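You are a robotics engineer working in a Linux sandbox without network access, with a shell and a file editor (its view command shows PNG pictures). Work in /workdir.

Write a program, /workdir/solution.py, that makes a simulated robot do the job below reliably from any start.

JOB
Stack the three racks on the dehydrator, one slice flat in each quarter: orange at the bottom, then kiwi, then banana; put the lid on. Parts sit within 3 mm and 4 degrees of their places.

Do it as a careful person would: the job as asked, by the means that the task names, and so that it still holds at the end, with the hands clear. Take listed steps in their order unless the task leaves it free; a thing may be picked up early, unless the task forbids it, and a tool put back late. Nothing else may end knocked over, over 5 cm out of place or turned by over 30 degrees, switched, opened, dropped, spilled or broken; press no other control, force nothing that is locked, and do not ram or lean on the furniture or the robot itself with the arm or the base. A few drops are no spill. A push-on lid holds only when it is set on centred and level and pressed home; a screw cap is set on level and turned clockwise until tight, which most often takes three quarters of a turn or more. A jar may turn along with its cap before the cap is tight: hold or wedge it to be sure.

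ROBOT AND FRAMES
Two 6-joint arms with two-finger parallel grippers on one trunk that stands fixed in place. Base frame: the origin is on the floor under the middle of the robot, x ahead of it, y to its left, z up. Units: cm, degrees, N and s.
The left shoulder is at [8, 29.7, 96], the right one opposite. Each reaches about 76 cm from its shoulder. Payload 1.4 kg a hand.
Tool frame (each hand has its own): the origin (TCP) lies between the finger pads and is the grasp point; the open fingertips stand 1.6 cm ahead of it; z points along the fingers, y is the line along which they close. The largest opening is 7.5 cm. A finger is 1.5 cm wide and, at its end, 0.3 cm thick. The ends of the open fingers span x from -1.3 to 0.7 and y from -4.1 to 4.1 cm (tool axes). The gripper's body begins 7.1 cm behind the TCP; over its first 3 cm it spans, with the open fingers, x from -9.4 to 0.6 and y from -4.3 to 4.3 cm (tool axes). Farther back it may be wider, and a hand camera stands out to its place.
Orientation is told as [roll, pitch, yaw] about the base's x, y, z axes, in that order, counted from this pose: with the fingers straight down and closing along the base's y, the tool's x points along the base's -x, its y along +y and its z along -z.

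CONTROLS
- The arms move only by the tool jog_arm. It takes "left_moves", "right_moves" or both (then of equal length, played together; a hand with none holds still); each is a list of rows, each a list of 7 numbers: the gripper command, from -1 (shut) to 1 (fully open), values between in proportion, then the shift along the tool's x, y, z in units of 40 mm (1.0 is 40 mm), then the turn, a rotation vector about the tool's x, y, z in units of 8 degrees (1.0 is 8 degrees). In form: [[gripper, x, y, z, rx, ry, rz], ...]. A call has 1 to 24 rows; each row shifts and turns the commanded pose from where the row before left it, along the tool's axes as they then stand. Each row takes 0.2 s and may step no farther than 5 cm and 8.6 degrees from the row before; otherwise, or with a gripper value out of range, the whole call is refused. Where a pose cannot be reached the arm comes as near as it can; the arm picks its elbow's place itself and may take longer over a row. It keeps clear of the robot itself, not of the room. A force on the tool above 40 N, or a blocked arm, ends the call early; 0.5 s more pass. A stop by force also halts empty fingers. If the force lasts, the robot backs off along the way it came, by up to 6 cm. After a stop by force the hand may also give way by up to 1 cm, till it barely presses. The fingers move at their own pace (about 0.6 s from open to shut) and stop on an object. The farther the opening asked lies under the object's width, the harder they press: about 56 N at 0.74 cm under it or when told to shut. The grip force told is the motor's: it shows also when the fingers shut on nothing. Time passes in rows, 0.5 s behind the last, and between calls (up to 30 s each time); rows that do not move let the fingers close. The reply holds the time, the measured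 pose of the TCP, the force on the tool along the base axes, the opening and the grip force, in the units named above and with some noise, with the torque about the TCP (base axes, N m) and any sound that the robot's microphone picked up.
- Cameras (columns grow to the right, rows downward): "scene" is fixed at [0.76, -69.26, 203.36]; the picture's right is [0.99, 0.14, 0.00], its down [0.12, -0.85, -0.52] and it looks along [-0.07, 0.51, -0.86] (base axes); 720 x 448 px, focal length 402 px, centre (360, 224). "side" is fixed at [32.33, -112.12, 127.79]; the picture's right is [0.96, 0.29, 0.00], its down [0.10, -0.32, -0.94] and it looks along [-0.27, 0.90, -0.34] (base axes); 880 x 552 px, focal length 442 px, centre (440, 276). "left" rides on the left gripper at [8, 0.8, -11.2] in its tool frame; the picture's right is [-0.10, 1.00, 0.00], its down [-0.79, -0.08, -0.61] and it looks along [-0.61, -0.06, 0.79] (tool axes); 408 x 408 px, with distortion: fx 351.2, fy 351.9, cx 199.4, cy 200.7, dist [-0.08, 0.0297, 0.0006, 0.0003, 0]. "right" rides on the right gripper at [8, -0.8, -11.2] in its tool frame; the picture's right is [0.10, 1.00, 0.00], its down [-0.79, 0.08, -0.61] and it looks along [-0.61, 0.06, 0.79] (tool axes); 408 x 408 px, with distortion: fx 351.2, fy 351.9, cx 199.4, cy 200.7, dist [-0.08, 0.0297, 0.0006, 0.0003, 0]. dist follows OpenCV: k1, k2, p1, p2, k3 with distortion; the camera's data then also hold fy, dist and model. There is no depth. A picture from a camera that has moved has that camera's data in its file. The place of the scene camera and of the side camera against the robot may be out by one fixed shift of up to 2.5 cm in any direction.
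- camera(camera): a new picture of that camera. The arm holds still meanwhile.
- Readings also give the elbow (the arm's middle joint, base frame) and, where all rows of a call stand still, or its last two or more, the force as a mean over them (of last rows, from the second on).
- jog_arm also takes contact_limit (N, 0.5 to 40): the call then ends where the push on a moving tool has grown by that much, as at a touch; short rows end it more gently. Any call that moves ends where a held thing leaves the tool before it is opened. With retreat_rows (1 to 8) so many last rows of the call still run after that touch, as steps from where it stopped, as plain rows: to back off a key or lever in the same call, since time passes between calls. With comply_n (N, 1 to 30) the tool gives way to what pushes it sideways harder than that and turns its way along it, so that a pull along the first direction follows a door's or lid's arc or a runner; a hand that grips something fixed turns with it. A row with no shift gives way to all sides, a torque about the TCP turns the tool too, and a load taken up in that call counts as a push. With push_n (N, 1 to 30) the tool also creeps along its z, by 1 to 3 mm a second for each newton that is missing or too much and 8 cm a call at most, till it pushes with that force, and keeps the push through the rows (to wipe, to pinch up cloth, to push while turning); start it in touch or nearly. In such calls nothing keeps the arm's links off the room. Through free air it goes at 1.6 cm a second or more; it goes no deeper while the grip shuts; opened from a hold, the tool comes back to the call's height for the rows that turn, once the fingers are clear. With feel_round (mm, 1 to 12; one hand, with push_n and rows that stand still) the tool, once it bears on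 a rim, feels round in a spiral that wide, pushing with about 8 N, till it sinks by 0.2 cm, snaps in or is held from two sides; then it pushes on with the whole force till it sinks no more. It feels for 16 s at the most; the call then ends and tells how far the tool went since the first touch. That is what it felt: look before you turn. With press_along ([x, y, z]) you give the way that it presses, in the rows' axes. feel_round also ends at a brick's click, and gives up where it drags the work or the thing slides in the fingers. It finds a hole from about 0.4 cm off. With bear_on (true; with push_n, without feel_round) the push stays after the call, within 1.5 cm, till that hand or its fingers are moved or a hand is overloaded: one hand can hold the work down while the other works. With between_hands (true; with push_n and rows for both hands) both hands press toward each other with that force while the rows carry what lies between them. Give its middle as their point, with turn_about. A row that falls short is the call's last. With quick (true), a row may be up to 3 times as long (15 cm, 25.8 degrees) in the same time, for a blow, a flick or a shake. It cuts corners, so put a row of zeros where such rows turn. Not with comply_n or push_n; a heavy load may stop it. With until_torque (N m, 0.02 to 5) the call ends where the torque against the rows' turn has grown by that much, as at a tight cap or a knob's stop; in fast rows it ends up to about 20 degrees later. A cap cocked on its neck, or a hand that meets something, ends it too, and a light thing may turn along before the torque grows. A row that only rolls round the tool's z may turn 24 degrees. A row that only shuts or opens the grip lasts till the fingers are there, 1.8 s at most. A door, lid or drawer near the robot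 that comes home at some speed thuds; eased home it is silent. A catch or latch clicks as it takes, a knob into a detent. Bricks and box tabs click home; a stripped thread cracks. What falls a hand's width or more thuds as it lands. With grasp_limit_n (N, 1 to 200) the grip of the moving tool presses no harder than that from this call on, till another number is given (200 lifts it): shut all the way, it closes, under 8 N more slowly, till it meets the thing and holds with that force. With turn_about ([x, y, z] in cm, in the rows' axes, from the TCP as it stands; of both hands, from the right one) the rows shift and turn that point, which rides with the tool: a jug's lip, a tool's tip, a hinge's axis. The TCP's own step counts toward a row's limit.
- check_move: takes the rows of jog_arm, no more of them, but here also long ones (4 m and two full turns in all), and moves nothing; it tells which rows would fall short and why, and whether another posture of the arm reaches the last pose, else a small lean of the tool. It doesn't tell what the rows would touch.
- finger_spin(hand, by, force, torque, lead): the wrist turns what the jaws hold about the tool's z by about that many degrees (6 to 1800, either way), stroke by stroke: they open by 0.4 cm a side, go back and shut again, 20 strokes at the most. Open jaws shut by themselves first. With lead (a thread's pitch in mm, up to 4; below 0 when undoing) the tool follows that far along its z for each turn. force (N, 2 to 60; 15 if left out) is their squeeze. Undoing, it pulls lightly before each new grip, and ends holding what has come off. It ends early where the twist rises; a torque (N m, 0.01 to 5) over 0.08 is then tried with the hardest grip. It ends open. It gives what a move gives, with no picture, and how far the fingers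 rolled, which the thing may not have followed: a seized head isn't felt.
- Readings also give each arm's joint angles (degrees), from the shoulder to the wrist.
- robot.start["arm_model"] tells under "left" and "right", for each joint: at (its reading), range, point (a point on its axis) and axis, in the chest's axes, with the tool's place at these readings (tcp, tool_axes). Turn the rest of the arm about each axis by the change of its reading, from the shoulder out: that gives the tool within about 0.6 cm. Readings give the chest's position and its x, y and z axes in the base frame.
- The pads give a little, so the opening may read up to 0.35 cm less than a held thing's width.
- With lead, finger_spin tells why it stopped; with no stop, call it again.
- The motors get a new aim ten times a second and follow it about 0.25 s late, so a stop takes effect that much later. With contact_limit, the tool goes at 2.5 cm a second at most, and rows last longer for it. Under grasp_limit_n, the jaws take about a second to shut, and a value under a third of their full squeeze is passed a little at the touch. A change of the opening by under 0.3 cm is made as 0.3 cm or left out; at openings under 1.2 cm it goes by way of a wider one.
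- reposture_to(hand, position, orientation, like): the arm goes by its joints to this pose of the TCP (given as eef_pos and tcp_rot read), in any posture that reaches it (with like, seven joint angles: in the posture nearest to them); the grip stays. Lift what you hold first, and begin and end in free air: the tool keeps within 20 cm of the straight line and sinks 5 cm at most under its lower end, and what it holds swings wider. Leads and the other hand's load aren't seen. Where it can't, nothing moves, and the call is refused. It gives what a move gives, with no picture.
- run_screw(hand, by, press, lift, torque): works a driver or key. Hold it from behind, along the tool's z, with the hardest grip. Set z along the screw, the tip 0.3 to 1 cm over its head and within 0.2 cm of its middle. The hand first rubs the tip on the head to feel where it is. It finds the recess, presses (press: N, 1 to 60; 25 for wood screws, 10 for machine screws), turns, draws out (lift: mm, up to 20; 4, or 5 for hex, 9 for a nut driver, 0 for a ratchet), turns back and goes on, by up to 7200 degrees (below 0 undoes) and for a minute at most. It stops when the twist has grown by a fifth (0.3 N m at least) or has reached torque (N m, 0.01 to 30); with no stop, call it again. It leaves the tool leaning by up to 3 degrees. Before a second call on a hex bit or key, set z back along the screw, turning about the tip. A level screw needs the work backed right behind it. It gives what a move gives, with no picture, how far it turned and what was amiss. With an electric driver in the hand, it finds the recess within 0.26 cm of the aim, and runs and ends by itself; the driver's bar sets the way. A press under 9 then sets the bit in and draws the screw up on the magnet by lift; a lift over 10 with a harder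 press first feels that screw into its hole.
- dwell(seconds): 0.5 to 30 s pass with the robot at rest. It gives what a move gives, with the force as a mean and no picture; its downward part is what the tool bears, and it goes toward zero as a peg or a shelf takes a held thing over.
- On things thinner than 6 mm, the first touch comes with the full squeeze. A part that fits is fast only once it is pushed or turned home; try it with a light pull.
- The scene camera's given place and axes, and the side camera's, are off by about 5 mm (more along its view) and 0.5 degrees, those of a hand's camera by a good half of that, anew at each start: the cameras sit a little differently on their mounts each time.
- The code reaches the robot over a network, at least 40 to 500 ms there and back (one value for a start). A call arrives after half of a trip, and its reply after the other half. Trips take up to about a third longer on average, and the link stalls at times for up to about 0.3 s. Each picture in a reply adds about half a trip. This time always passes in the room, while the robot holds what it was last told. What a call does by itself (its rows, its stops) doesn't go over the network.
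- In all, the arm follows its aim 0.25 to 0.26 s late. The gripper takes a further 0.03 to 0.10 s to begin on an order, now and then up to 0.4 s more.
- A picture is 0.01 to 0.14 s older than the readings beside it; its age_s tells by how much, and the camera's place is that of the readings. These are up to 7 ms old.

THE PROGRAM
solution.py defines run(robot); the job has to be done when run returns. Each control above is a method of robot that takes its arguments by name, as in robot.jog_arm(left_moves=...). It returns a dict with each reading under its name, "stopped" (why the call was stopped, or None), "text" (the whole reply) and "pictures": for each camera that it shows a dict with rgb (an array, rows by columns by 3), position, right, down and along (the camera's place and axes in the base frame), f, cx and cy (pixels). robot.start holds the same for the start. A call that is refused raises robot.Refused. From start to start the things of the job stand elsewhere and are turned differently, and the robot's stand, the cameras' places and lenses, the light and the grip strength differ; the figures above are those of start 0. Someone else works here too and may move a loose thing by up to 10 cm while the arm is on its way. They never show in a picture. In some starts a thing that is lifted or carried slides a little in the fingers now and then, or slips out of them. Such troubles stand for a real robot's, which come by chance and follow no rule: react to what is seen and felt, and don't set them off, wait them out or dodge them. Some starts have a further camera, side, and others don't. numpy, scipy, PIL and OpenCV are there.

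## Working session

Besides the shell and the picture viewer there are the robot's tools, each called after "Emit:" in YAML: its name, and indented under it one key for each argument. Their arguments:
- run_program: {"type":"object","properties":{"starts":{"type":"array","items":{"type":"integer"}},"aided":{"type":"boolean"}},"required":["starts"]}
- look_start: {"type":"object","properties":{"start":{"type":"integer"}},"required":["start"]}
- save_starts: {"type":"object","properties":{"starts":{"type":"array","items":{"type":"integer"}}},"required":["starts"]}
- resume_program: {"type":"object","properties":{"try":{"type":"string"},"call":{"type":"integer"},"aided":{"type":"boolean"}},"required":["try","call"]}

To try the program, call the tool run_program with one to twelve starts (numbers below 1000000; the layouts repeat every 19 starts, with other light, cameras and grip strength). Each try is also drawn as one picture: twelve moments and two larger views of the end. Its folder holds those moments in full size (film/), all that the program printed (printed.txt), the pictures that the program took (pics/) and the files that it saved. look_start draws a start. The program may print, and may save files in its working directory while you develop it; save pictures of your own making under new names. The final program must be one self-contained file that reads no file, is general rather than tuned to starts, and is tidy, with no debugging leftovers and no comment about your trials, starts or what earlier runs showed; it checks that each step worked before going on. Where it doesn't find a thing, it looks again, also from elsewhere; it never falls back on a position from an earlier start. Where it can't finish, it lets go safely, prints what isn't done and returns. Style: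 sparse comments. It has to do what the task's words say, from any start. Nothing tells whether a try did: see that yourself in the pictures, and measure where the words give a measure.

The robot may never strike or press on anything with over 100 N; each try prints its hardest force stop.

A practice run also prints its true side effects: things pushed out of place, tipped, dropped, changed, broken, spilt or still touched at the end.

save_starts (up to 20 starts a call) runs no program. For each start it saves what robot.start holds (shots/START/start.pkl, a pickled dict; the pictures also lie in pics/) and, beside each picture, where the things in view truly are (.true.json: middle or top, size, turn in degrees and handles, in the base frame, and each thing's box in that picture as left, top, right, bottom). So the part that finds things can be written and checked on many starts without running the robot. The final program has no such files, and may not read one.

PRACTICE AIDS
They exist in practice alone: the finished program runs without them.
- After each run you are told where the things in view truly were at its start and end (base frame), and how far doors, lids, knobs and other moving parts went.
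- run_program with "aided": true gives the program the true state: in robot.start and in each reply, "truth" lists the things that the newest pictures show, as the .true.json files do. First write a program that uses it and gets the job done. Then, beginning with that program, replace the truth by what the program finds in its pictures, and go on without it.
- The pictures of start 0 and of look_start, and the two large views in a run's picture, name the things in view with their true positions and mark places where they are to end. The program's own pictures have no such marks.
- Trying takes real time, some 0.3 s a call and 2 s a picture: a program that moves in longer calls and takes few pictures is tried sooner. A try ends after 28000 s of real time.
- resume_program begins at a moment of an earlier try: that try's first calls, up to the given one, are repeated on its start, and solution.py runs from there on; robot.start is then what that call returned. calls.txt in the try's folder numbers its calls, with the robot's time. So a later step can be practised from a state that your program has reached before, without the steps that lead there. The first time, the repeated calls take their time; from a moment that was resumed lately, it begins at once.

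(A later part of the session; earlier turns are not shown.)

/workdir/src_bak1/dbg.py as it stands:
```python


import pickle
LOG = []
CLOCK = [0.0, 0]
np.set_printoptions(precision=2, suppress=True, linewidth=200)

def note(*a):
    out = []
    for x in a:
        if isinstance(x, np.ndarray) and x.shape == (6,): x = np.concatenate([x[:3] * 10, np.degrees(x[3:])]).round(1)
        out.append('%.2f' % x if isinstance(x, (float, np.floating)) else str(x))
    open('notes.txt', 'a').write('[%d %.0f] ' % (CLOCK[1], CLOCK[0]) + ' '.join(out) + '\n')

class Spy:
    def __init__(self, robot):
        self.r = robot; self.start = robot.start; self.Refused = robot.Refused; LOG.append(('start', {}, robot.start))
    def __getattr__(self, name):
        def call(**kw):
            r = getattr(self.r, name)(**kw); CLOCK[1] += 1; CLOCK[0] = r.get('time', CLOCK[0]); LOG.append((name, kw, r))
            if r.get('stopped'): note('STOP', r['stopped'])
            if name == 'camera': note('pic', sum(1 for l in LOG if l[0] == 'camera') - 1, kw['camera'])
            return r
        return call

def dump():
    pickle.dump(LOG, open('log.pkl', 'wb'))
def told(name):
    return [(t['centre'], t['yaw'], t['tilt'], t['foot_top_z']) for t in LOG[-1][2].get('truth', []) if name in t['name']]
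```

```bash
cd /workdir && cat src/table.py src/dbg.py
```

```text
# ---------------------------------------------------------------- knowing where things are

class Table:
    """What the robot knows about the table, and the looking that keeps it up to date."""

    USUAL_HEIGHTS = (74, 78, 70, 82, 66)
    NEAR, FAR = np.array([29, 25, 0]), np.array([47, 23, 17])

    def __init__(self, robot):
        self.left, self.right = self.arms = [Arm(robot, hand) for hand in ("left", "right")]
        self.calibration = Calibration(self.arms, float(self.USUAL_HEIGHTS[0]))
        self.stack, self.loose, self.hints, self.mishaps, self.tray = [], [], [], [], None
        self.shots = {arm: [(robot.start["pictures"][arm.hand], arm.read, arm.gap)] for arm in self.arms}
        self.given_mounts = {arm: arm.mount for arm in self.arms}
        for arm in self.arms:
            self.find_mount(arm)

    @property
    def height(self):
        return self.calibration.table

    @property
    def top(self):
        return self.stack[-1]

    def all(self, kind):
        return [place for place in self.loose if place.kind is kind]

    def slices(self):
        return [place for place in self.loose if isinstance(place.kind, Fruit)]

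    def room(self, *without):
        places = self.stack[-1:] + self.loose + [self.tray]
        return Room([place for place in places if place and place not in without], self.height)

    def over_stack(self, point, half=HALF):
        return np.abs(apply(inv(self.top.frame), point)[:2]).max() < half

    def find_mount(self, arm):
        mount, share = find_mount([shot[0] for shot in self.shots[arm]], self.given_mounts[arm], Arm.OPEN)
        note("mount", arm.hand, share, mount[:3, 3] - self.given_mounts[arm][:3, 3])
        if share > 0.4:
            arm.mount = mount

    # -- moving about

    def station(self, arm, swivel, out, up, lean):
        return pose(turn(swivel), arm.kin.foot * [1, 1, 0]) @ tool_pose((out, 0, self.height + up), 0, lean)

    def park(self, arm):
        goal = self.station(arm, 50 if arm is self.left else -50, 27, 25, 0)
        if distance(arm.tool, goal)[0] > 4:
            self.travel(arm, self.room().route(arm, goal))

    def travel(self, arm, path):
        arm.lag = np.zeros(6)
        if arm.move(*path, step=3.3, rest=1, **({} if arm.held else {"grasp_limit_n": Arm.UNLIMITED})):
            raise Trouble(f"the {arm.hand} arm was stopped on its way")
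        arm.aim = between(arm.aim, arm.read, 0.3)

    def go(self, arm, goal):
        path = self.room().route(arm, goal)
        self.park(self.right if arm is self.left else self.left)
        self.travel(arm, path)

    def face(self, arm, point, away, **how):
        """Brings a hand's camera to look at a point."""
        room, arm.opening = self.room(), Arm.OPEN
        for tool in itertools.islice(room.viewpoints(arm, point, away, **how), 6):
            try:
                path = room.route(arm, tool)
            except Trouble:
                continue
            self.park(self.right if arm is self.left else self.left)
            return self.travel(arm, path)
        raise Trouble(f"the {arm.hand} camera finds no view")

    def nearer_arm(self, point):
        return min(self.arms, key=lambda arm: apart(arm.kin.foot, point))

    # -- measuring the square parts

    def sight(self, place, view, within=3.0):
        """Measures a part near where it is thought to be."""
        def guesses():
            yield place.seen
            for _, frame in spot(place.kind, view, place.centre, within)[:4]:
                yield frame

        view = copy.copy(view)
        for other in self.slices():
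            if apart(other.centre, place.centre) < 13 and other.centre[2] > place.centre[2]:
                view.hide_slice(other.kind, other.seen)
        others = [other for other in self.all(place.kind) + self.stack if other is not place and other.kind is place.kind]
        for guess in guesses():
            fit = place.kind.measure(view, guess)
            if (fit and abs(fit.frame[2, 3] - place.centre[2]) < (7 if place.kind is Base else 2.5)
                    and all(np.linalg.norm((other.centre - fit.frame[:3, 3]) / [5, 5, 1.6]) > 1 for other in others)):
                return fit.turned_toward(place.yaw, 90)
        return None

    def learn(self, place, fit):
        place.sighting = fit.view.arm, fit.view.read, fit.local
        self.calibration.add(place, fit)
        self.arrange_slices()

    def update(self, place, fit):
        """Takes in a sighting of a part that may lie on something else."""
        if tilt(fit.frame) < 3 and abs(fit.frame[2, 3] - self.height - place.height) < 0.8:
            return self.learn(place, fit)
        self.calibration.release(place)
        place.sighting, place.frame = (fit.view.arm, fit.view.read, fit.local), fit.frame
        note("askew", place.kind.name, fit.frame[:3, 3], tilt(fit.frame))

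    def observe(self, view, centre, half, keep=None):
        """Updates the slices round a point and what they lie on. Gives the fit of the top of the stack, if any."""
        fit = self.over_stack(centre) and self.sight(self.top, view, 11)
        if fit:
            self.learn(self.top, fit)
        else:
            self.trace_tray(view)
        self.notice_slices(view, centre, half, keep=keep, rack=fit)
        return fit

    def check_top(self):
        """Measures the top of the stack, from elsewhere too until it and each slice in it have shown."""
        before, fit = {place: place.fixes for place in self.slices()}, None
        for away, turned, slant in ((24, 0, 0), (30, 25, 10), (20, -25, 15), (26, -10, -10)):
            self.face(self.left, self.top.centre, away, turned=turned, slant=slant)
            fit = self.observe(self.left.look(), self.top.centre, HALF + 2) or fit
            unseen = [place for place in self.slices() if self.over_stack(place.centre) and place.fixes <= before.get(place, 0)]
            if fit and not unseen:
                return
        if not fit:
            raise Trouble(f"the {self.top.kind.name} on top cannot be seen")
        note("forget unseen", *(place.centre for place in unseen))
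        self.loose = [place for place in self.loose if place not in unseen]

    # -- the first survey

    def sweep(self, arm, swivels, ring):
        arm.opening = Arm.OPEN
        for swivel in swivels:
            self.go(arm, self.station(arm, swivel, *ring))
            self.shots[arm].append(arm.shoot())
            yield arm.view(*self.shots[arm][-1])

    def spread(self, view, height):
        """The middle of the patch of table that a picture shows."""
        return np.array([*(view.frame[:3, 3] + 30 * view.frame[:3, 2])[:2], self.height + height])

    def find_base(self):
        views = itertools.chain((arm.view(*self.shots[arm][0]) for arm in self.arms),
                                self.sweep(self.left, (-25, 0, 25, 50, -50), (33, 25, 8)),
                                self.sweep(self.right, (25, 0, -25), (33, 25, 8)))
        for view in views:
            for height in self.USUAL_HEIGHTS:
                centre = self.spread(view, Base.origin + height - self.height)
                for _, guess in spot(Base, view, centre, 28, least=0.45)[:2]:
                    fit = Base.measure(view, guess)
                    if fit and tilt(fit.frame) < 12:
                        self.calibration.table = fit.frame[2, 3] - Base.origin
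                        self.stack = [Place(Base, fit.frame)]
                        return self.learn(self.stack[0], fit)
        raise Trouble("the dehydrator was not found")

    def calibrate(self, arm):
        base, good = self.stack[0], 0
        for away, turned, slant in ((27, 0, 0), (22, 35, 10), (30, -35, 20), (20, 0, 25), (32, 15, 0), (25, -15, 30)):
            self.face(arm, base.centre, away, turned=turned, slant=slant)
            self.shots[arm].append(arm.shoot())
            fit = self.sight(base, arm.view(*self.shots[arm][-1]), 11)
            note("base", arm.hand, *((fit.share, fit.count, twist_between(base.frame, fit.frame)) if fit else ()))
            if fit:
                good += 1
                arm.cast = arm.cast * Base.cast(fit) ** (1 / good)
                self.learn(base, fit)
            if good == 4:
                break
        if not good:
            raise Trouble(f"the {arm.hand} camera cannot measure the dehydrator")
        self.find_mount(arm)
        self.calibration.solve()

    def is_free(self, point):
        """Whether a square part could stand there, within reach and clear of the known ones."""
        squares = [place for place in self.stack[-1:] + self.loose if not isinstance(place.kind, Fruit)]
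        return (apart(self.nearer_arm(point).kin.foot, point) < 88
                and all(apart(place.centre, point) > 16 for place in squares))

    def gather(self, kind, views):
        """Finds parts of a kind in wide views. Gives the points that these leave in doubt, the likeliest first."""
        doubtful = []
        for view in views:
            for score, guess in spot(kind, view, self.spread(view, kind.origin + 0.1), 30, least=0.33)[:4]:
                if not self.is_free(guess[:3, 3]):
                    continue
                fit = kind.measure(view, guess)
                if not fit or tilt(fit.frame) > 6 or abs(fit.frame[2, 3] - guess[2, 3]) > 2.5:
                    doubtful.append((score, guess[:3, 3]))
                elif self.is_free(fit.frame[:3, 3]):
                    note("found", kind.name, score, fit.share, fit.count, fit.frame[:3, 3], tilt(fit.frame))
                    self.loose.append(Place(kind, fit.frame))
                    self.learn(self.loose[-1], fit)
        return [point for _, point in sorted(doubtful, key=lambda entry: -entry[0])]

    def collect(self, kind, count, views):
        """Gathers parts from wide views, and looks straight at doubtful points while some are missing."""
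        tried = []
        for point in self.gather(kind, views):
            if len(self.all(kind)) < count and len(tried) < 5 and self.is_free(point) and all(apart(point, t) > 6 for t in tried):
                tried.append(point)
                arm = self.nearer_arm(point)
                share = np.clip((apart(arm.kin.foot, point) - 38) / 25, 0, 1.25)
                note("doubt", kind.name, point)
                self.gather(kind, self.sweep(arm, [heading(point - arm.kin.foot)], self.NEAR + share * (self.FAR - self.NEAR)))

    def scan(self, arm, shift=0):
        swivels = (np.arange(-25, 80, 25) if arm is self.left else np.arange(25, -30, -25)) + shift
        return [*self.sweep(arm, swivels, self.FAR), *self.sweep(arm, swivels[::-1], self.NEAR)]

    def search(self, kind, count):
        """Sweeps the table again, from other places than before, until enough parts of a kind are known."""
        for arm, shift in ((self.left, 12), (self.right, -12), (self.left, -30), (self.right, 20)):
            if len(self.all(kind)) >= count:
                return
            views = self.scan(arm, shift)
            if isinstance(kind, Fruit):
                for view in views:
                    self.notice_slices(view, self.spread(view, 0), 26, forget=False)
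            else:
                self.collect(kind, count, views)

    def survey(self):
        self.find_base()
        self.calibrate(self.left)
        self.collect(Rack, 3, self.scan(self.left))
        self.calibrate(self.right)
        self.collect(Lid, 1, self.scan(self.right) + [self.left.view(*shot) for shot in self.shots[self.left]])
        views = [arm.view(*shot) for arm in self.arms for shot in self.shots[arm]]
        self.find_tray(views)
        for view in views:
            self.notice_slices(view, self.spread(view, 0), 26, forget=False)

    # -- the tray and the slices

    def find_tray(self, views):
        frame = spot_tray(views, np.array([*self.top.centre[:2], self.height]), 60)
        if frame is not None:
            self.tray = Place(Tray, frame)
            for view in views:
                self.trace_tray(view)
            note("tray", self.tray.centre, self.tray.yaw, twist_between(frame, self.tray.frame))

    def trace_tray(self, view):
        if self.tray:
            self.tray.frame[2, 3] = self.height
            fit = Tray.measure(view, self.tray.frame)
            if fit:
                self.tray.put(fit.frame)

    def review_tray(self):
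        """Finds the tray and what lies on it anew."""
        former, views = self.tray, []
        for point in apply(former.frame, [[x, 0, 1] for x in (-13, 13, 0)]):
            arm = self.nearer_arm(former.centre)
            self.face(arm, point, 32)
            views.append(arm.look())
        self.find_tray(views)
        if apart(former.centre, self.tray.centre) > 1:
            carried = [place for place in self.slices() if (abs(apply(inv(former.frame), place.centre)) < [*Tray.half, 4]).all()]
            self.loose = [place for place in self.loose if place not in carried]
        for view in views:
            self.notice_slices(view, self.tray.centre, 22)

    def arrange_slices(self):
        for place in self.slices():
            if place.in_rack is None:
                place.frame[:3, 3] = *place.seen[:2, 3], self.height + place.height
            else:
                place.frame[:3, 3] = apply(self.top.frame, place.in_rack)

    def slices_in(self, fruit, view, centre, half):
        """Measures the slices of a fruit on the table, the tray and the top rack. Gives their fits and heights."""
        eye, room, guesses, found = view.frame[:3, 3], Room([self.top], self.height), [], []
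        in_rack = self.top.kind is Rack and self.over_stack(centre, HALF + half)
        for floor in (Tray.floor, self.top.height) if in_rack else (Tray.floor,):
            for _, guess in spot_slices(fruit, view, np.array([*centre[:2], self.height + floor + fruit.origin]), half):
                around = view.colours(apply(guess, circle(fruit.radius + 1.0, -fruit.origin)))
                bare = floor == Tray.floor and Tray.colour(around / 255).sum() < 0.25 * len(around)
                if self.over_stack(guess[:3, 3]) == (floor > Tray.floor):
                    guesses.append(shifted(guess, -UP * floor * bare))
        for guess in guesses + [place.frame.copy() for place in self.all(fruit) if view.shows(place.centre[None])]:
            point, away = guess[:3, 3], np.linalg.norm(guess[:3, 3] - eye)
            if away > 48 or room.hides(eye, point) or any(apart(point, other) < 1.4 * fruit.radius for other in found):
                continue
            fit = fruit.measure(view, guess)
            rise = fit.frame[2, 3] - point[2] if fit else math.inf
            if abs(rise) < 2.5:
                found.append(fit.frame[:3, 3])
                propped = away < 30 and rise > (0 if tilt(fit.frame) > 6 else 0.035 * away)
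                yield fit, point[2] - self.height + rise * propped

    def must_show(self, place, view):
        """Whether a slice could not be missed in a picture."""
        eye, radius = view.frame[:3, 3], place.kind.radius
        away = np.linalg.norm(eye - place.centre)
        return (away < min(40, 2.1 * (eye[2] - place.centre[2])) and view.shows(apply(place.frame, circle(radius + 0.5, 0)))
                and not Room([self.top], self.height).hides(eye, place.centre, 0.6 * radius))

    def notice_slices(self, view, centre, half, forget=True, keep=None, rack=None):
        """Updates the loose slices from a picture; `rack` is the fit of the top rack in it."""
        for fruit in FRUITS:
            missed = [place for place in self.all(fruit) if forget and place is not keep
                      and abs(place.centre - centre)[:2].max() < half - 1 and self.must_show(place, view)]
            for fit, height in self.slices_in(fruit, view, centre, half):
                point = np.array([*fit.frame[:2, 3], self.height + height])
                twins = [place for place in self.all(fruit) if np.linalg.norm(place.centre - point) < 1.4 * fruit.radius]
                place = twins[0] if twins else Place(fruit, pose(None, point))
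                if not twins:
                    self.loose.append(place)
                if forget or not place.sighting or np.linalg.norm(fit.eye) < np.linalg.norm(place.sighting[2][:3, 3]):
                    place.sighting, place.height = (view.arm, view.read, fit.local), height
                if rack and self.over_stack(point):
                    place.fix(on_ray(rack.eye, (inv(rack.local) @ fit.local)[:3, 3], height - self.top.height + 0.025))
                elif not twins or apart(point, place.centre) > 0.6:
                    place.in_rack = None
                missed = [other for other in missed if other is not place]
            for place in missed:
                note("forget", fruit.name, place.centre)
            self.hints += [(fruit, place.centre) for place in missed]
            self.loose = [place for place in self.loose if place not in missed]
        self.arrange_slices()


import pickle, traceback
LOG, MEAS, THINGS = [], [], []
CLOCK = [0.0, 0, 0]
np.set_printoptions(precision=2, suppress=True, linewidth=200)

def note(*a):
    out = []
    for x in a:
        if isinstance(x, np.ndarray) and x.shape == (6,): x = np.concatenate([x[:3] * 10, np.degrees(x[3:])]).round(1)
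        out.append('%.2f' % x if isinstance(x, (float, np.floating)) else str(x))
    open('notes.txt', 'a').write('[%d %.0f p%d] ' % (CLOCK[1], CLOCK[0], CLOCK[2] - 1) + ' '.join(out) + '\n')

class Spy:
    def __init__(self, robot):
        self.r = robot; self.start = robot.start; self.Refused = robot.Refused; LOG.append(('start', {}, robot.start))
    def __getattr__(self, name):
        def call(**kw):
            r = getattr(self.r, name)(**kw); CLOCK[1] += 1; CLOCK[0] = r.get('time', CLOCK[0]); kept = r
            if name == 'camera':
                p = r['pictures'][kw['camera']]; cv2.imwrite('p%d.png' % CLOCK[2], np.asarray(p['rgb'])[..., ::-1])
                kept = {**r, 'pictures': {kw['camera']: {**p, 'rgb': 'p%d.png' % CLOCK[2]}}}
            LOG.append((name, kw, kept))
            if r.get('stopped') and 'as much as was asked' not in r['stopped']: note('STOP', r['stopped'])
            sound = [l for l in r.get('text', '').split('\n') if 'sound' in l or 'hear' in l or 'microphone' in l]
            if sound: note('SOUND', *sound)
            if name == 'camera': CLOCK[2] += 1
            return r
        return call

def dump():
    pickle.dump(LOG, open('log.pkl', 'wb')); pickle.dump(MEAS, open('meas.pkl', 'wb'))

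def truth_near(frame, kind):
    name = 'base' if kind is Base else 'lid' if kind is Lid else kind.name
    ts = [t for t in LOG[-1][2].get('truth', []) if name in t['name']]
    return min(ts, key=lambda t: np.linalg.norm(np.array(t['centre']) - frame[:3, 3]), default=None)

def told_near(frame, kind):
    t = truth_near(frame, kind)
    return t and 'T%s %d t%d' % (t['centre'], t['yaw'] % 90, t['tilt'])

def check(frame, kind):
    t = truth_near(frame, kind)
    return t and 'err%s t%d' % (((frame[:3, 3] - [*t['centre'][:2], (t['foot_top_z'][0] + t['foot_top_z'][1] - t['size'][2]) / 2 + kind.origin]) * 10).round(), t['tilt'])

def true_offset(frame, kind):
    t, r = truth_near(frame, kind), truth_near(frame, Rack)
    return t and r and ((turn(-r['yaw']) @ (np.array(t['centre']) - r['centre']))[:2], t['tilt'], round(t['foot_top_z'][0] - r['foot_top_z'][0], 1))

def low_look(job, arm, target):
    if not target.exact: return
    view = arm.look(); guess = arm.tool @ arm.held[1]
    fit = target.kind.measure(view, guess, arm.gap); view.hide_slice(target.kind, fit.frame if fit else guess)
    rack = job.sight(job.top, view, 0.1)
    if not rack: return note('low none')
    o = [turn(job.top.yaw) @ (p - target.local[:3, 3]) * 10 for p in (apply(inv(rack.frame), guess[:3, 3]), apply(inv(rack.frame), (fit.frame if fit else guess)[:3, 3]))]
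    note('low', rack.count, *o, twist_between(job.top.seen, rack.frame))

def spy_measure(owner, kind_of):
    inner = owner.__dict__['measure']; inner = getattr(inner, '__func__', inner)
    def measure(self, view, guess, *a, **k):
        fit = inner(self, view, guess, *a, **k)
        MEAS.append(dict(kind=self.name, pic=CLOCK[2] - 1, frame=view.frame, guess=guess, free=np.packbits(view.free), cast=getattr(view, 'arm').cast, kw=k, sig=float(view.gray[:9, :9].sum()),
                         fit=fit and (fit.frame, fit.share, fit.count, getattr(fit, 'lead', None))))
        return fit
    owner.measure = measure if owner is Fruit else classmethod(measure)
for _k in (Rack, Lid, Fruit): spy_measure(_k, None)

import io
NAMES = dict(Base=Base, Rack=Rack, Lid=Lid, Tray=Tray, Place=Place, Arm=Arm, Calibration=Calibration, Kinematics=Kinematics, Job=Job, ORANGE=ORANGE, KIWI=KIWI, BANANA=BANANA)
class Saver(pickle.Pickler):
    def persistent_id(self, o):
        if isinstance(o, Spy): return 'robot'
        return next((k for k, v in NAMES.items() if v is o), None)
class Loader(pickle.Unpickler):
    def persistent_load(self, k): return NAMES[k]
def checkpoint(job):
    shots, job.shots = job.shots, {a: [] for a in job.arms}
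    Saver(open('ck%d.pkl' % CLOCK[1], 'wb')).dump(job); job.shots = shots; note('ck')
_persist = Job.persist
def persist(self, step, *a, **k):
    def both(): checkpoint(self); return step()
    return _persist(self, both, *a, **k)
Job.persist = persist
RESUME, EXP = None, None

def run(robot):
    robot = NAMES['robot'] = Spy(robot)
    try:
        job = Loader(open(RESUME, 'rb')).load() if RESUME else Job(robot)
        try:
            if EXP: EXP(job)
            elif RESUME:
                CLOCK[1] = int(RESUME.split('ck')[-1][:-4])
                for kind, fruit in LAYERS[len(job.stack) - 1:]: job.persist(functools.partial(job.add, kind, fruit))
            else: job.do()
            note('DONE')
        except Trouble as t:
            note('GAVE UP', t); print('gave up', t)
        for arm in job.arms: job.park(arm)
    except Exception:
        note(traceback.format_exc()); print(traceback.format_exc()[-300:])
    finally:
        dump()
```

```bash
cd /workdir && cat src/arm.py src/kin.py
```

```text
# ---------------------------------------------------------------- the arms

class Trouble(Exception):
    """A step did not work out."""


def reading(reply, hand):
    spin = Rotation.from_euler("xyz", reply[f"{hand}_tcp_rot"], degrees=True).as_matrix()
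    return pose(spin @ FINGERS_DOWN, reply[f"{hand}_eef_pos"])


def camera_frame(picture):
    axes = np.array([picture["right"], picture["down"], picture["along"]]).T
    return pose(Rotation.from_matrix(axes).as_matrix(), picture["position"])


class Arm:
    """Moves one hand in true poses; `errors` holds what its readings are out by (joints, foot, tool)."""

    OPEN, UNLIMITED, TOUCH = 7.5, 200, 9
    SPREAD = np.concatenate([np.radians([1.5, 1.5, 1.5, 3, 3, 3]), [0.7] * 3, np.radians([0.7] * 3),
                             [0.4] * 3, np.radians([1.5] * 3)])

    def __init__(self, robot, hand):
        start = robot.start
        self.robot, self.hand, self.reply = robot, hand, start
        self.kin = Kinematics(start["arm_model"][hand], pose(np.array(start["chest axes"]).T, start["chest position"]))
        self.errors = np.zeros(18)
        self.aim = self.read
        self.lag = np.zeros(6)
        self.opening = self.OPEN
        self.cast = np.ones(3, np.float32)
        self.held = None
        self.mount = inv(self.read) @ camera_frame(start["pictures"][hand])

    @property
    def read(self):
        return reading(self.reply, self.hand)

    @property
    def gap(self):
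        return self.reply[f"{self.hand}_finger_gap"]

    @property
    def force(self):
        return np.linalg.norm(self.reply[f"{self.hand}_ft_force"])

    @property
    def tool(self):
        return self.locate(self.read)[0]

    @property
    def load(self):
        return apply(self.held[1], shell(self.held[0].kind)) if self.held else np.zeros((0, 3))

    def locate(self, read):
        """The true pose for a reading, and the frames of the links."""
        joints = self.kin.inverse(read)[0]
        foot = pose(None, self.kin.foot)
        root = nudge(foot, self.errors[6:12]) @ inv(foot)
        links = [root @ frame for frame in self.kin.frames(joints + np.degrees(self.errors[:6]))]
        tool = links[-1] @ inv(self.kin.frames(joints)[-1]) @ read
        return nudge(tool, self.errors[12:]), links

    def sway(self, read, frame):
        """The true pose for a reading, and how each error moves a frame that rides on the hand."""
        tool, links = self.locate(read)
        frame = tool @ frame

        def about(centre, axis):
            return [*np.cross(axis, frame[:3, 3] - centre), *axis]

        columns = [about(apply(link, point), link[:3, :3] @ axis)
                   for link, point, axis in zip(links, self.kin.points, self.kin.axes)]
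        for centre, axes in ((self.kin.foot, np.eye(3)), (tool[:3, 3], tool[:3, :3].T)):
            columns += [[*axis, 0, 0, 0] for axis in axes] + [about(centre, axis) for axis in axes]
        return frame, np.kron(np.eye(2), frame[:3, :3].T) @ np.array(columns).T

    def reading_for(self, tool, rounds=3):
        read = tool
        for _ in range(rounds):
            read = read @ inv(self.locate(read)[0]) @ tool
        return read

    def margin(self, tool):
        return self.kin.margin(self.reading_for(tool, 1))

    def send(self, aims, **options):
        """Commands a list of poses, one to a row. Gives the reason if the robot stopped early."""
        for first in range(0, len(aims), 24):
            path = [self.aim, *aims[first:first + 24]]
            steps = [twist_between(a, b) for a, b in zip(path, path[1:])]
            rows = [[2 * self.opening / self.OPEN - 1, *(step[:3] / 4).tolist(), *(np.degrees(step[3:]) / 8).tolist()]
                    for step in steps]
            self.reply = self.robot.jog_arm(**{f"{self.hand}_moves": rows}, **options)
            self.aim = path[-1]
            if self.reply["stopped"]:
                passed = [between(a, b, share) for a, b in zip(path, path[1:]) for share in np.linspace(0, 1, 21)]
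                self.aim = min(passed, key=lambda aim: np.dot(distance(aim, self.read), (1, 0.1)))
                return self.reply["stopped"]
        return None

    def move(self, *goals, step=3.0, rest=0, **options):
        """Goes along straight lines through true poses."""
        aims, last = [], self.aim
        for goal in goals:
            aim = nudge(self.reading_for(goal), self.lag)
            far, angle = distance(last, aim)
            count = max(1, math.ceil(far / step), math.ceil(angle / min(2.4 * step, 7)))
            aims += [between(last, aim, (k + 1) / count) for k in range(count)]
            last = aim
        return self.send(aims + [last] * rest, **options)

    def creep(self, goal, step=1.5):
        """Goes to a pose next to things, and backs off if the hand comes to bear on one."""
        start = self.tool
        for limit in (8, 14, 22):
            stopped = self.move(goal, step=step, rest=1, contact_limit=limit)
            if self.force > self.TOUCH and (self.send([self.aim] * 3) or self.force > self.TOUCH):
                self.lag = np.zeros(6)
                self.move(start)
                raise Trouble(f"the {self.hand} hand met something")
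            if not stopped:
                return
        raise Trouble(f"the {self.hand} arm was stopped")

    def reach(self, goal, within, step=1.5):
        """Goes to a pose and takes up what friction and sag leave between the command and the reading."""
        self.creep(goal, step)
        for attempt in range(5):
            miss = twist_between(self.tool, goal)
            if max(np.linalg.norm(miss[:3]), 10 * np.linalg.norm(miss[3:])) < within * (1 + attempt / 6):
                break
            self.lag = np.clip(self.lag + 0.7 * miss, -np.repeat([1.5, 0.06], 3), np.repeat([1.5, 0.06], 3))
            self.creep(goal)
        if distance(self.tool, goal)[0] > within + 0.6:
            raise Trouble(f"the {self.hand} hand fell short")

    def haul(self, shift):
        """Moves the hand against a steady resistance, then takes the strain off."""
        start, easy, length = self.tool, self.lag, np.linalg.norm(shift)
        for _ in range(24):
            done = (self.tool - start)[:3, 3] @ shift / length
            if done > length - 0.3 or self.force > 22 or self.tool[2, 3] > start[2, 3] + 0.5:
                break
            goal = shifted(start, shift * min(done + 0.8, length) / length)
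            if self.send([nudge(self.aim, 0.7 * twist_between(self.tool, goal))] * 2):
                break
            note("haul", (self.tool - start)[:3, 3], twist_between(start, self.tool), self.reply[f"{self.hand}_ft_force"])
        self.lag = easy
        self.move(shifted(start, (self.tool - start)[:3, 3] * [1, 1, 0]), step=0.5, rest=1)

    def grip(self, opening, force=None):
        self.opening = min(opening, self.OPEN)
        self.send([self.aim] * (2 if force else 1), **({"grasp_limit_n": force} if force else {}))
        return self.gap

    def pinch(self, opening):
        """Closes to an opening and then by the least step that the jaws make, so that they never stall on soft food."""
        before = self.grip(opening, self.UNLIMITED)
        for less in (0.21, 0.25):
            if self.grip(before - less) < before - 0.1:
                break
        note("pinch", before, self.gap, self.reply[f"{self.hand}_grasp_force"])

    def holds(self):
        """Whether the jaws bear on the part that was taken; a light grip needs several readings to tell."""
        if not self.held or self.gap > self.held[0].kind.width + 0.25:
            return False
        evidence = 0.0
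        for _ in range(8):
            evidence += self.reply[f"{self.hand}_grasp_force"] - 0.22
            if abs(evidence) > 0.6:
                break
            self.send([self.aim])
        return evidence > 0

    def shoot(self):
        return self.robot.camera(camera=self.hand)["pictures"][self.hand], self.read, self.gap

    def view(self, picture, read, gap):
        view = View(picture, self.locate(read)[0] @ self.mount, self.cast)
        view.arm, view.read = self, read
        hide_hand(view, self.mount, gap)
        return view

    def look(self):
        return self.view(*self.shoot())


# ---------------------------------------------------------------- calibration from what the hands see

class Place:
    """Where a part rests, level, until it is moved. `height` is that of its origin over the table."""

    def __init__(self, kind, frame, height=None):
        self.kind, self.height = kind, height or kind.origin
        self.sighting = self.in_rack = None
        self.fixes = 0
        self.put(frame)

    def put(self, frame):
        self.frame = levelled(frame)

    def fix(self, point):
        """Takes in a measurement of where it lies in its rack."""
        agrees = self.fixes and self.in_rack is not None and apart(point, self.in_rack) < 0.3
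        self.in_rack, self.fixes = (point + self.in_rack) / 2 if agrees else point, self.fixes + 1

    @property
    def centre(self):
        return self.frame[:3, 3]

    @property
    def yaw(self):
        return heading(self.frame[:3, 0])

    @property
    def seen(self):
        """Its pose, tilt included, by the latest picture."""
        if self.sighting is None:
            return self.frame
        arm, read, local = self.sighting
        return arm.locate(read)[0] @ arm.mount @ local

    @property
    def likely(self):
        """Its pose by the latest picture, with the distance drawn toward that of its known height."""
        seen = self.seen
        if self.sighting is None:
            return seen
        eye = (seen @ inv(self.sighting[2]))[:3, 3]
        return pose(self.frame[:3, :3], on_ray(eye, seen[:3, 3], (seen[2, 3] + self.centre[2]) / 2))


class Calibration:
    """Fits the errors of both arms, the table's height and the parts' places to all sightings."""

    PLAY = math.radians(0.09)

    def __init__(self, arms, table):
        self.arms, self.table = arms, table
        self.sightings, self.places, self.doubt = [], [], None

    def compare(self, place, arm, read, local, blur):
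        """What a sighting misses its place by, how that depends on the unknowns, and its noise."""
        frame, sway = arm.sway(read, arm.mount @ local)
        own = 18 * len(self.arms)
        slope = np.zeros((6, own + 1 + 3 * len(self.places)))
        slope[:, 18 * self.arms.index(arm):][:, :18] = sway
        slope[2, own] = -1
        slope[[0, 1, 5], own + 1 + 3 * self.places.index(place) + np.arange(3)] = -1
        return twist_between(place.frame, frame), slope, blur + self.PLAY ** 2 * sway[:, :6] @ sway[:, :6].T

    def add(self, place, fit):
        sighting = (place, fit.view.arm, fit.view.read, fit.local, np.linalg.inv(fit.info + fit.prior))
        if place in self.places:
            miss, slope, noise = self.compare(*sighting)
            level = np.ix_([0, 1, 5], [0, 1, 5])
            doubt = (slope @ self.doubt @ slope.T + noise)[level] + np.diag([0.05, 0.05, 0.003]) ** 2
            if miss[[0, 1, 5]] @ np.linalg.solve(doubt, miss[[0, 1, 5]]) > 25:
                note("moved", place.kind.name, miss)
                self.release(place)
        if place not in self.places:
            place.put(fit.frame)
            self.places.append(place)
        self.sightings.append(sighting)
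        self.solve()

    def release(self, place):
        """Keeps the sightings of a part that leaves its place."""
        if place in self.places:
            former = self.places[self.places.index(place)] = Place(place.kind, place.frame, place.height)
            self.sightings = [(former if seen is place else seen, *rest) for seen, *rest in self.sightings]

    def solve(self):
        own = 18 * len(self.arms)
        stiffness = np.concatenate([Arm.SPREAD] * len(self.arms) + [np.full(1 + 3 * len(self.places), 20.0)]) ** -2.0
        for leniency in (400, 25, 25):
            normal, pull = np.diag(stiffness), np.zeros(len(stiffness))
            pull[:own] = stiffness[:own] * np.concatenate([arm.errors for arm in self.arms])
            for place in self.places:
                place.frame[2, 3] = self.table + place.height
            for sighting in self.sightings:
                miss, slope, noise = self.compare(*sighting)
                weight = np.linalg.inv(noise)
                weight /= 1 + miss @ weight @ miss / leniency
                normal += slope.T @ weight @ slope
                pull += slope.T @ weight @ miss
            self.doubt = np.linalg.inv(normal)
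            step = -self.doubt @ pull
            for arm, change in zip(self.arms, step[:own].reshape(-1, 18)):
                arm.errors = arm.errors + change
            self.table += step[own]
            for place, (x, y, yaw) in zip(self.places, step[own + 1:].reshape(-1, 3)):
                place.frame = nudge(place.frame, np.array([x, y, step[own], 0, 0, yaw]))
import collections
import copy
import functools
import itertools
import math

import cv2
import numpy as np
from scipy import ndimage, optimize
from scipy.spatial.transform import Rotation

UP = np.array([0.0, 0.0, 1.0])
FINGERS_DOWN = np.diag([-1.0, 1.0, -1.0])


# ---------------------------------------------------------------- geometry

def rot(vector):
    return cv2.Rodrigues(np.asarray(vector, float).reshape(3, 1))[0]


def rotvec(matrix):
    return Rotation.from_matrix(matrix).as_rotvec()


def turn(degrees):
    return rot(UP * math.radians(degrees))


def pose(rotation=None, position=(0, 0, 0)):
    out = np.eye(4)
    if rotation is not None:
        out[:3, :3] = rotation
    out[:3, 3] = position
    return out


def inv(frame):
    return pose(frame[:3, :3].T, -frame[:3, :3].T @ frame[:3, 3])


def apply(frame, points):
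    return np.asarray(points, float) @ frame[:3, :3].T + frame[:3, 3]


def shifted(frame, by):
    return pose(frame[:3, :3], frame[:3, 3] + np.asarray(by, float))


def wrap(angle, period=360.0):
    return (angle + period / 2) % period - period / 2


def heading(vector):
    return math.degrees(math.atan2(vector[1], vector[0]))


def apart(a, b):
    return math.hypot(a[0] - b[0], a[1] - b[1])


def tilt(frame):
    return math.degrees(math.acos(min(frame[2, 2], 1.0)))


def levelled(frame):
    return pose(turn(heading(frame[:3, 0])), frame[:3, 3])


def on_ray(eye, point, height):
    """Where the ray from an eye through a point has that height."""
    return eye + (point - eye) * (height - eye[2]) / (point[2] - eye[2])


def tool_pose(position, yaw, lean):
    """Fingers leaning from straight down toward the heading `yaw`, closing level."""
    return pose(turn(yaw) @ rot([0, -math.radians(lean), 0]) @ FINGERS_DOWN, position)


def between(a, b, share):
    spin = rotvec(a[:3, :3].T @ b[:3, :3])
    return pose(a[:3, :3] @ rot(spin * share), a[:3, 3] + share * (b[:3, 3] - a[:3, 3]))


def distance(a, b):
    """Centimetres and degrees between two poses."""
    angle = np.linalg.norm(rotvec(a[:3, :3].T @ b[:3, :3]))
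    return float(np.linalg.norm(a[:3, 3] - b[:3, 3])), math.degrees(angle)


class Kinematics:
    """Closed-form model of one arm: a swivel, three parallel joints and a two-axis wrist."""

    JOINTS = [0, 1, 3, 4, 5, 6]

    def __init__(self, model, chest):
        def column(name):
            return np.array([model[name][j] for j in self.JOINTS], float)

        self.at, self.range = column("at"), column("range")
        self.points = apply(chest, column("point"))
        axes = column("axis") @ chest[:3, :3].T
        self.axes = axes / np.linalg.norm(axes, axis=1, keepdims=True)
        tool = Rotation.from_matrix(np.array(model["tool_axes"]).T).as_matrix()
        self.home = chest @ pose(tool, model["tcp"])
        self.foot = self.points[0]
        self.wrist = apply(inv(self.home), self._wrist_centre())
        self.shoulder_out = np.linalg.norm((self.points[1] - self.foot)[:2])
        self.upper, self.fore = np.linalg.norm(np.diff(self.points[1:4], axis=0), axis=1)
        self.link = np.linalg.norm(self._wrist_centre() - self.points[3])
        self.signs = np.sign([self.axes[0][2], 1, 1, 1, 1, 1])
        self.zero = self._angles(self.home)[0]
        for j in range(1, 6):
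            nudged = self._angles(self.forward(self.at + np.eye(6)[j]))[0]
            self.signs[j] = np.sign(wrap(nudged[j] - self.zero[j]))

    def _wrist_centre(self):
        return self.points[4] + self.axes[4] * ((self.points[5] - self.points[4]) @ self.axes[4])

    def frames(self, joints):
        out, frame = [], np.eye(4)
        for point, axis, angle in zip(self.points, self.axes, np.radians(joints - self.at)):
            spin = rot(axis * angle)
            frame = frame @ pose(spin, point - spin @ point)
            out.append(frame)
        return out

    def forward(self, joints):
        return self.frames(joints)[-1] @ self.home

    def _angles(self, tool):
        centre = apply(tool, self.wrist)
        swivel = heading(centre - self.foot)
        local = turn(-swivel) @ tool[:3, :3]
        along = local[:, 2]
        side = math.asin(np.clip(along[1], -1, 1))
        pitch = math.atan2(along[0], -along[2])
        radial = np.array([math.cos(pitch), 0, math.sin(pitch)])
        roll = math.atan2(radial @ local[:, 1], -radial @ local[:, 0])
        out = np.linalg.norm((centre - self.foot)[:2]) - self.shoulder_out - self.link * math.sin(pitch)
        up = centre[2] - self.points[1][2] + self.link * math.cos(pitch)
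        span = math.hypot(out, up)
        cosine = (span ** 2 - self.upper ** 2 - self.fore ** 2) / (2 * self.upper * self.fore)
        bend = math.acos(np.clip(cosine, -1, 1))
        lift = math.atan2(up, out) + math.atan2(self.fore * math.sin(bend), self.upper + self.fore * math.cos(bend))
        angles = [swivel, *np.degrees([lift, bend, pitch - lift + bend, side, roll])]
        return np.array(angles), self.upper + self.fore - span

    def inverse(self, tool):
        """Joint readings for a pose, and the centimetres of reach left over."""
        angles, slack = self._angles(tool)
        return self.at + self.signs * wrap(angles - self.zero), slack

    def margin(self, tool):
        """How far a pose lies inside the workspace, in centimetres or fifths of degrees."""
        joints, slack = self.inverse(tool)
        room = np.minimum(joints - self.range[:, 0], self.range[:, 1] - joints).min()
        return min(slack, room / 5)
```

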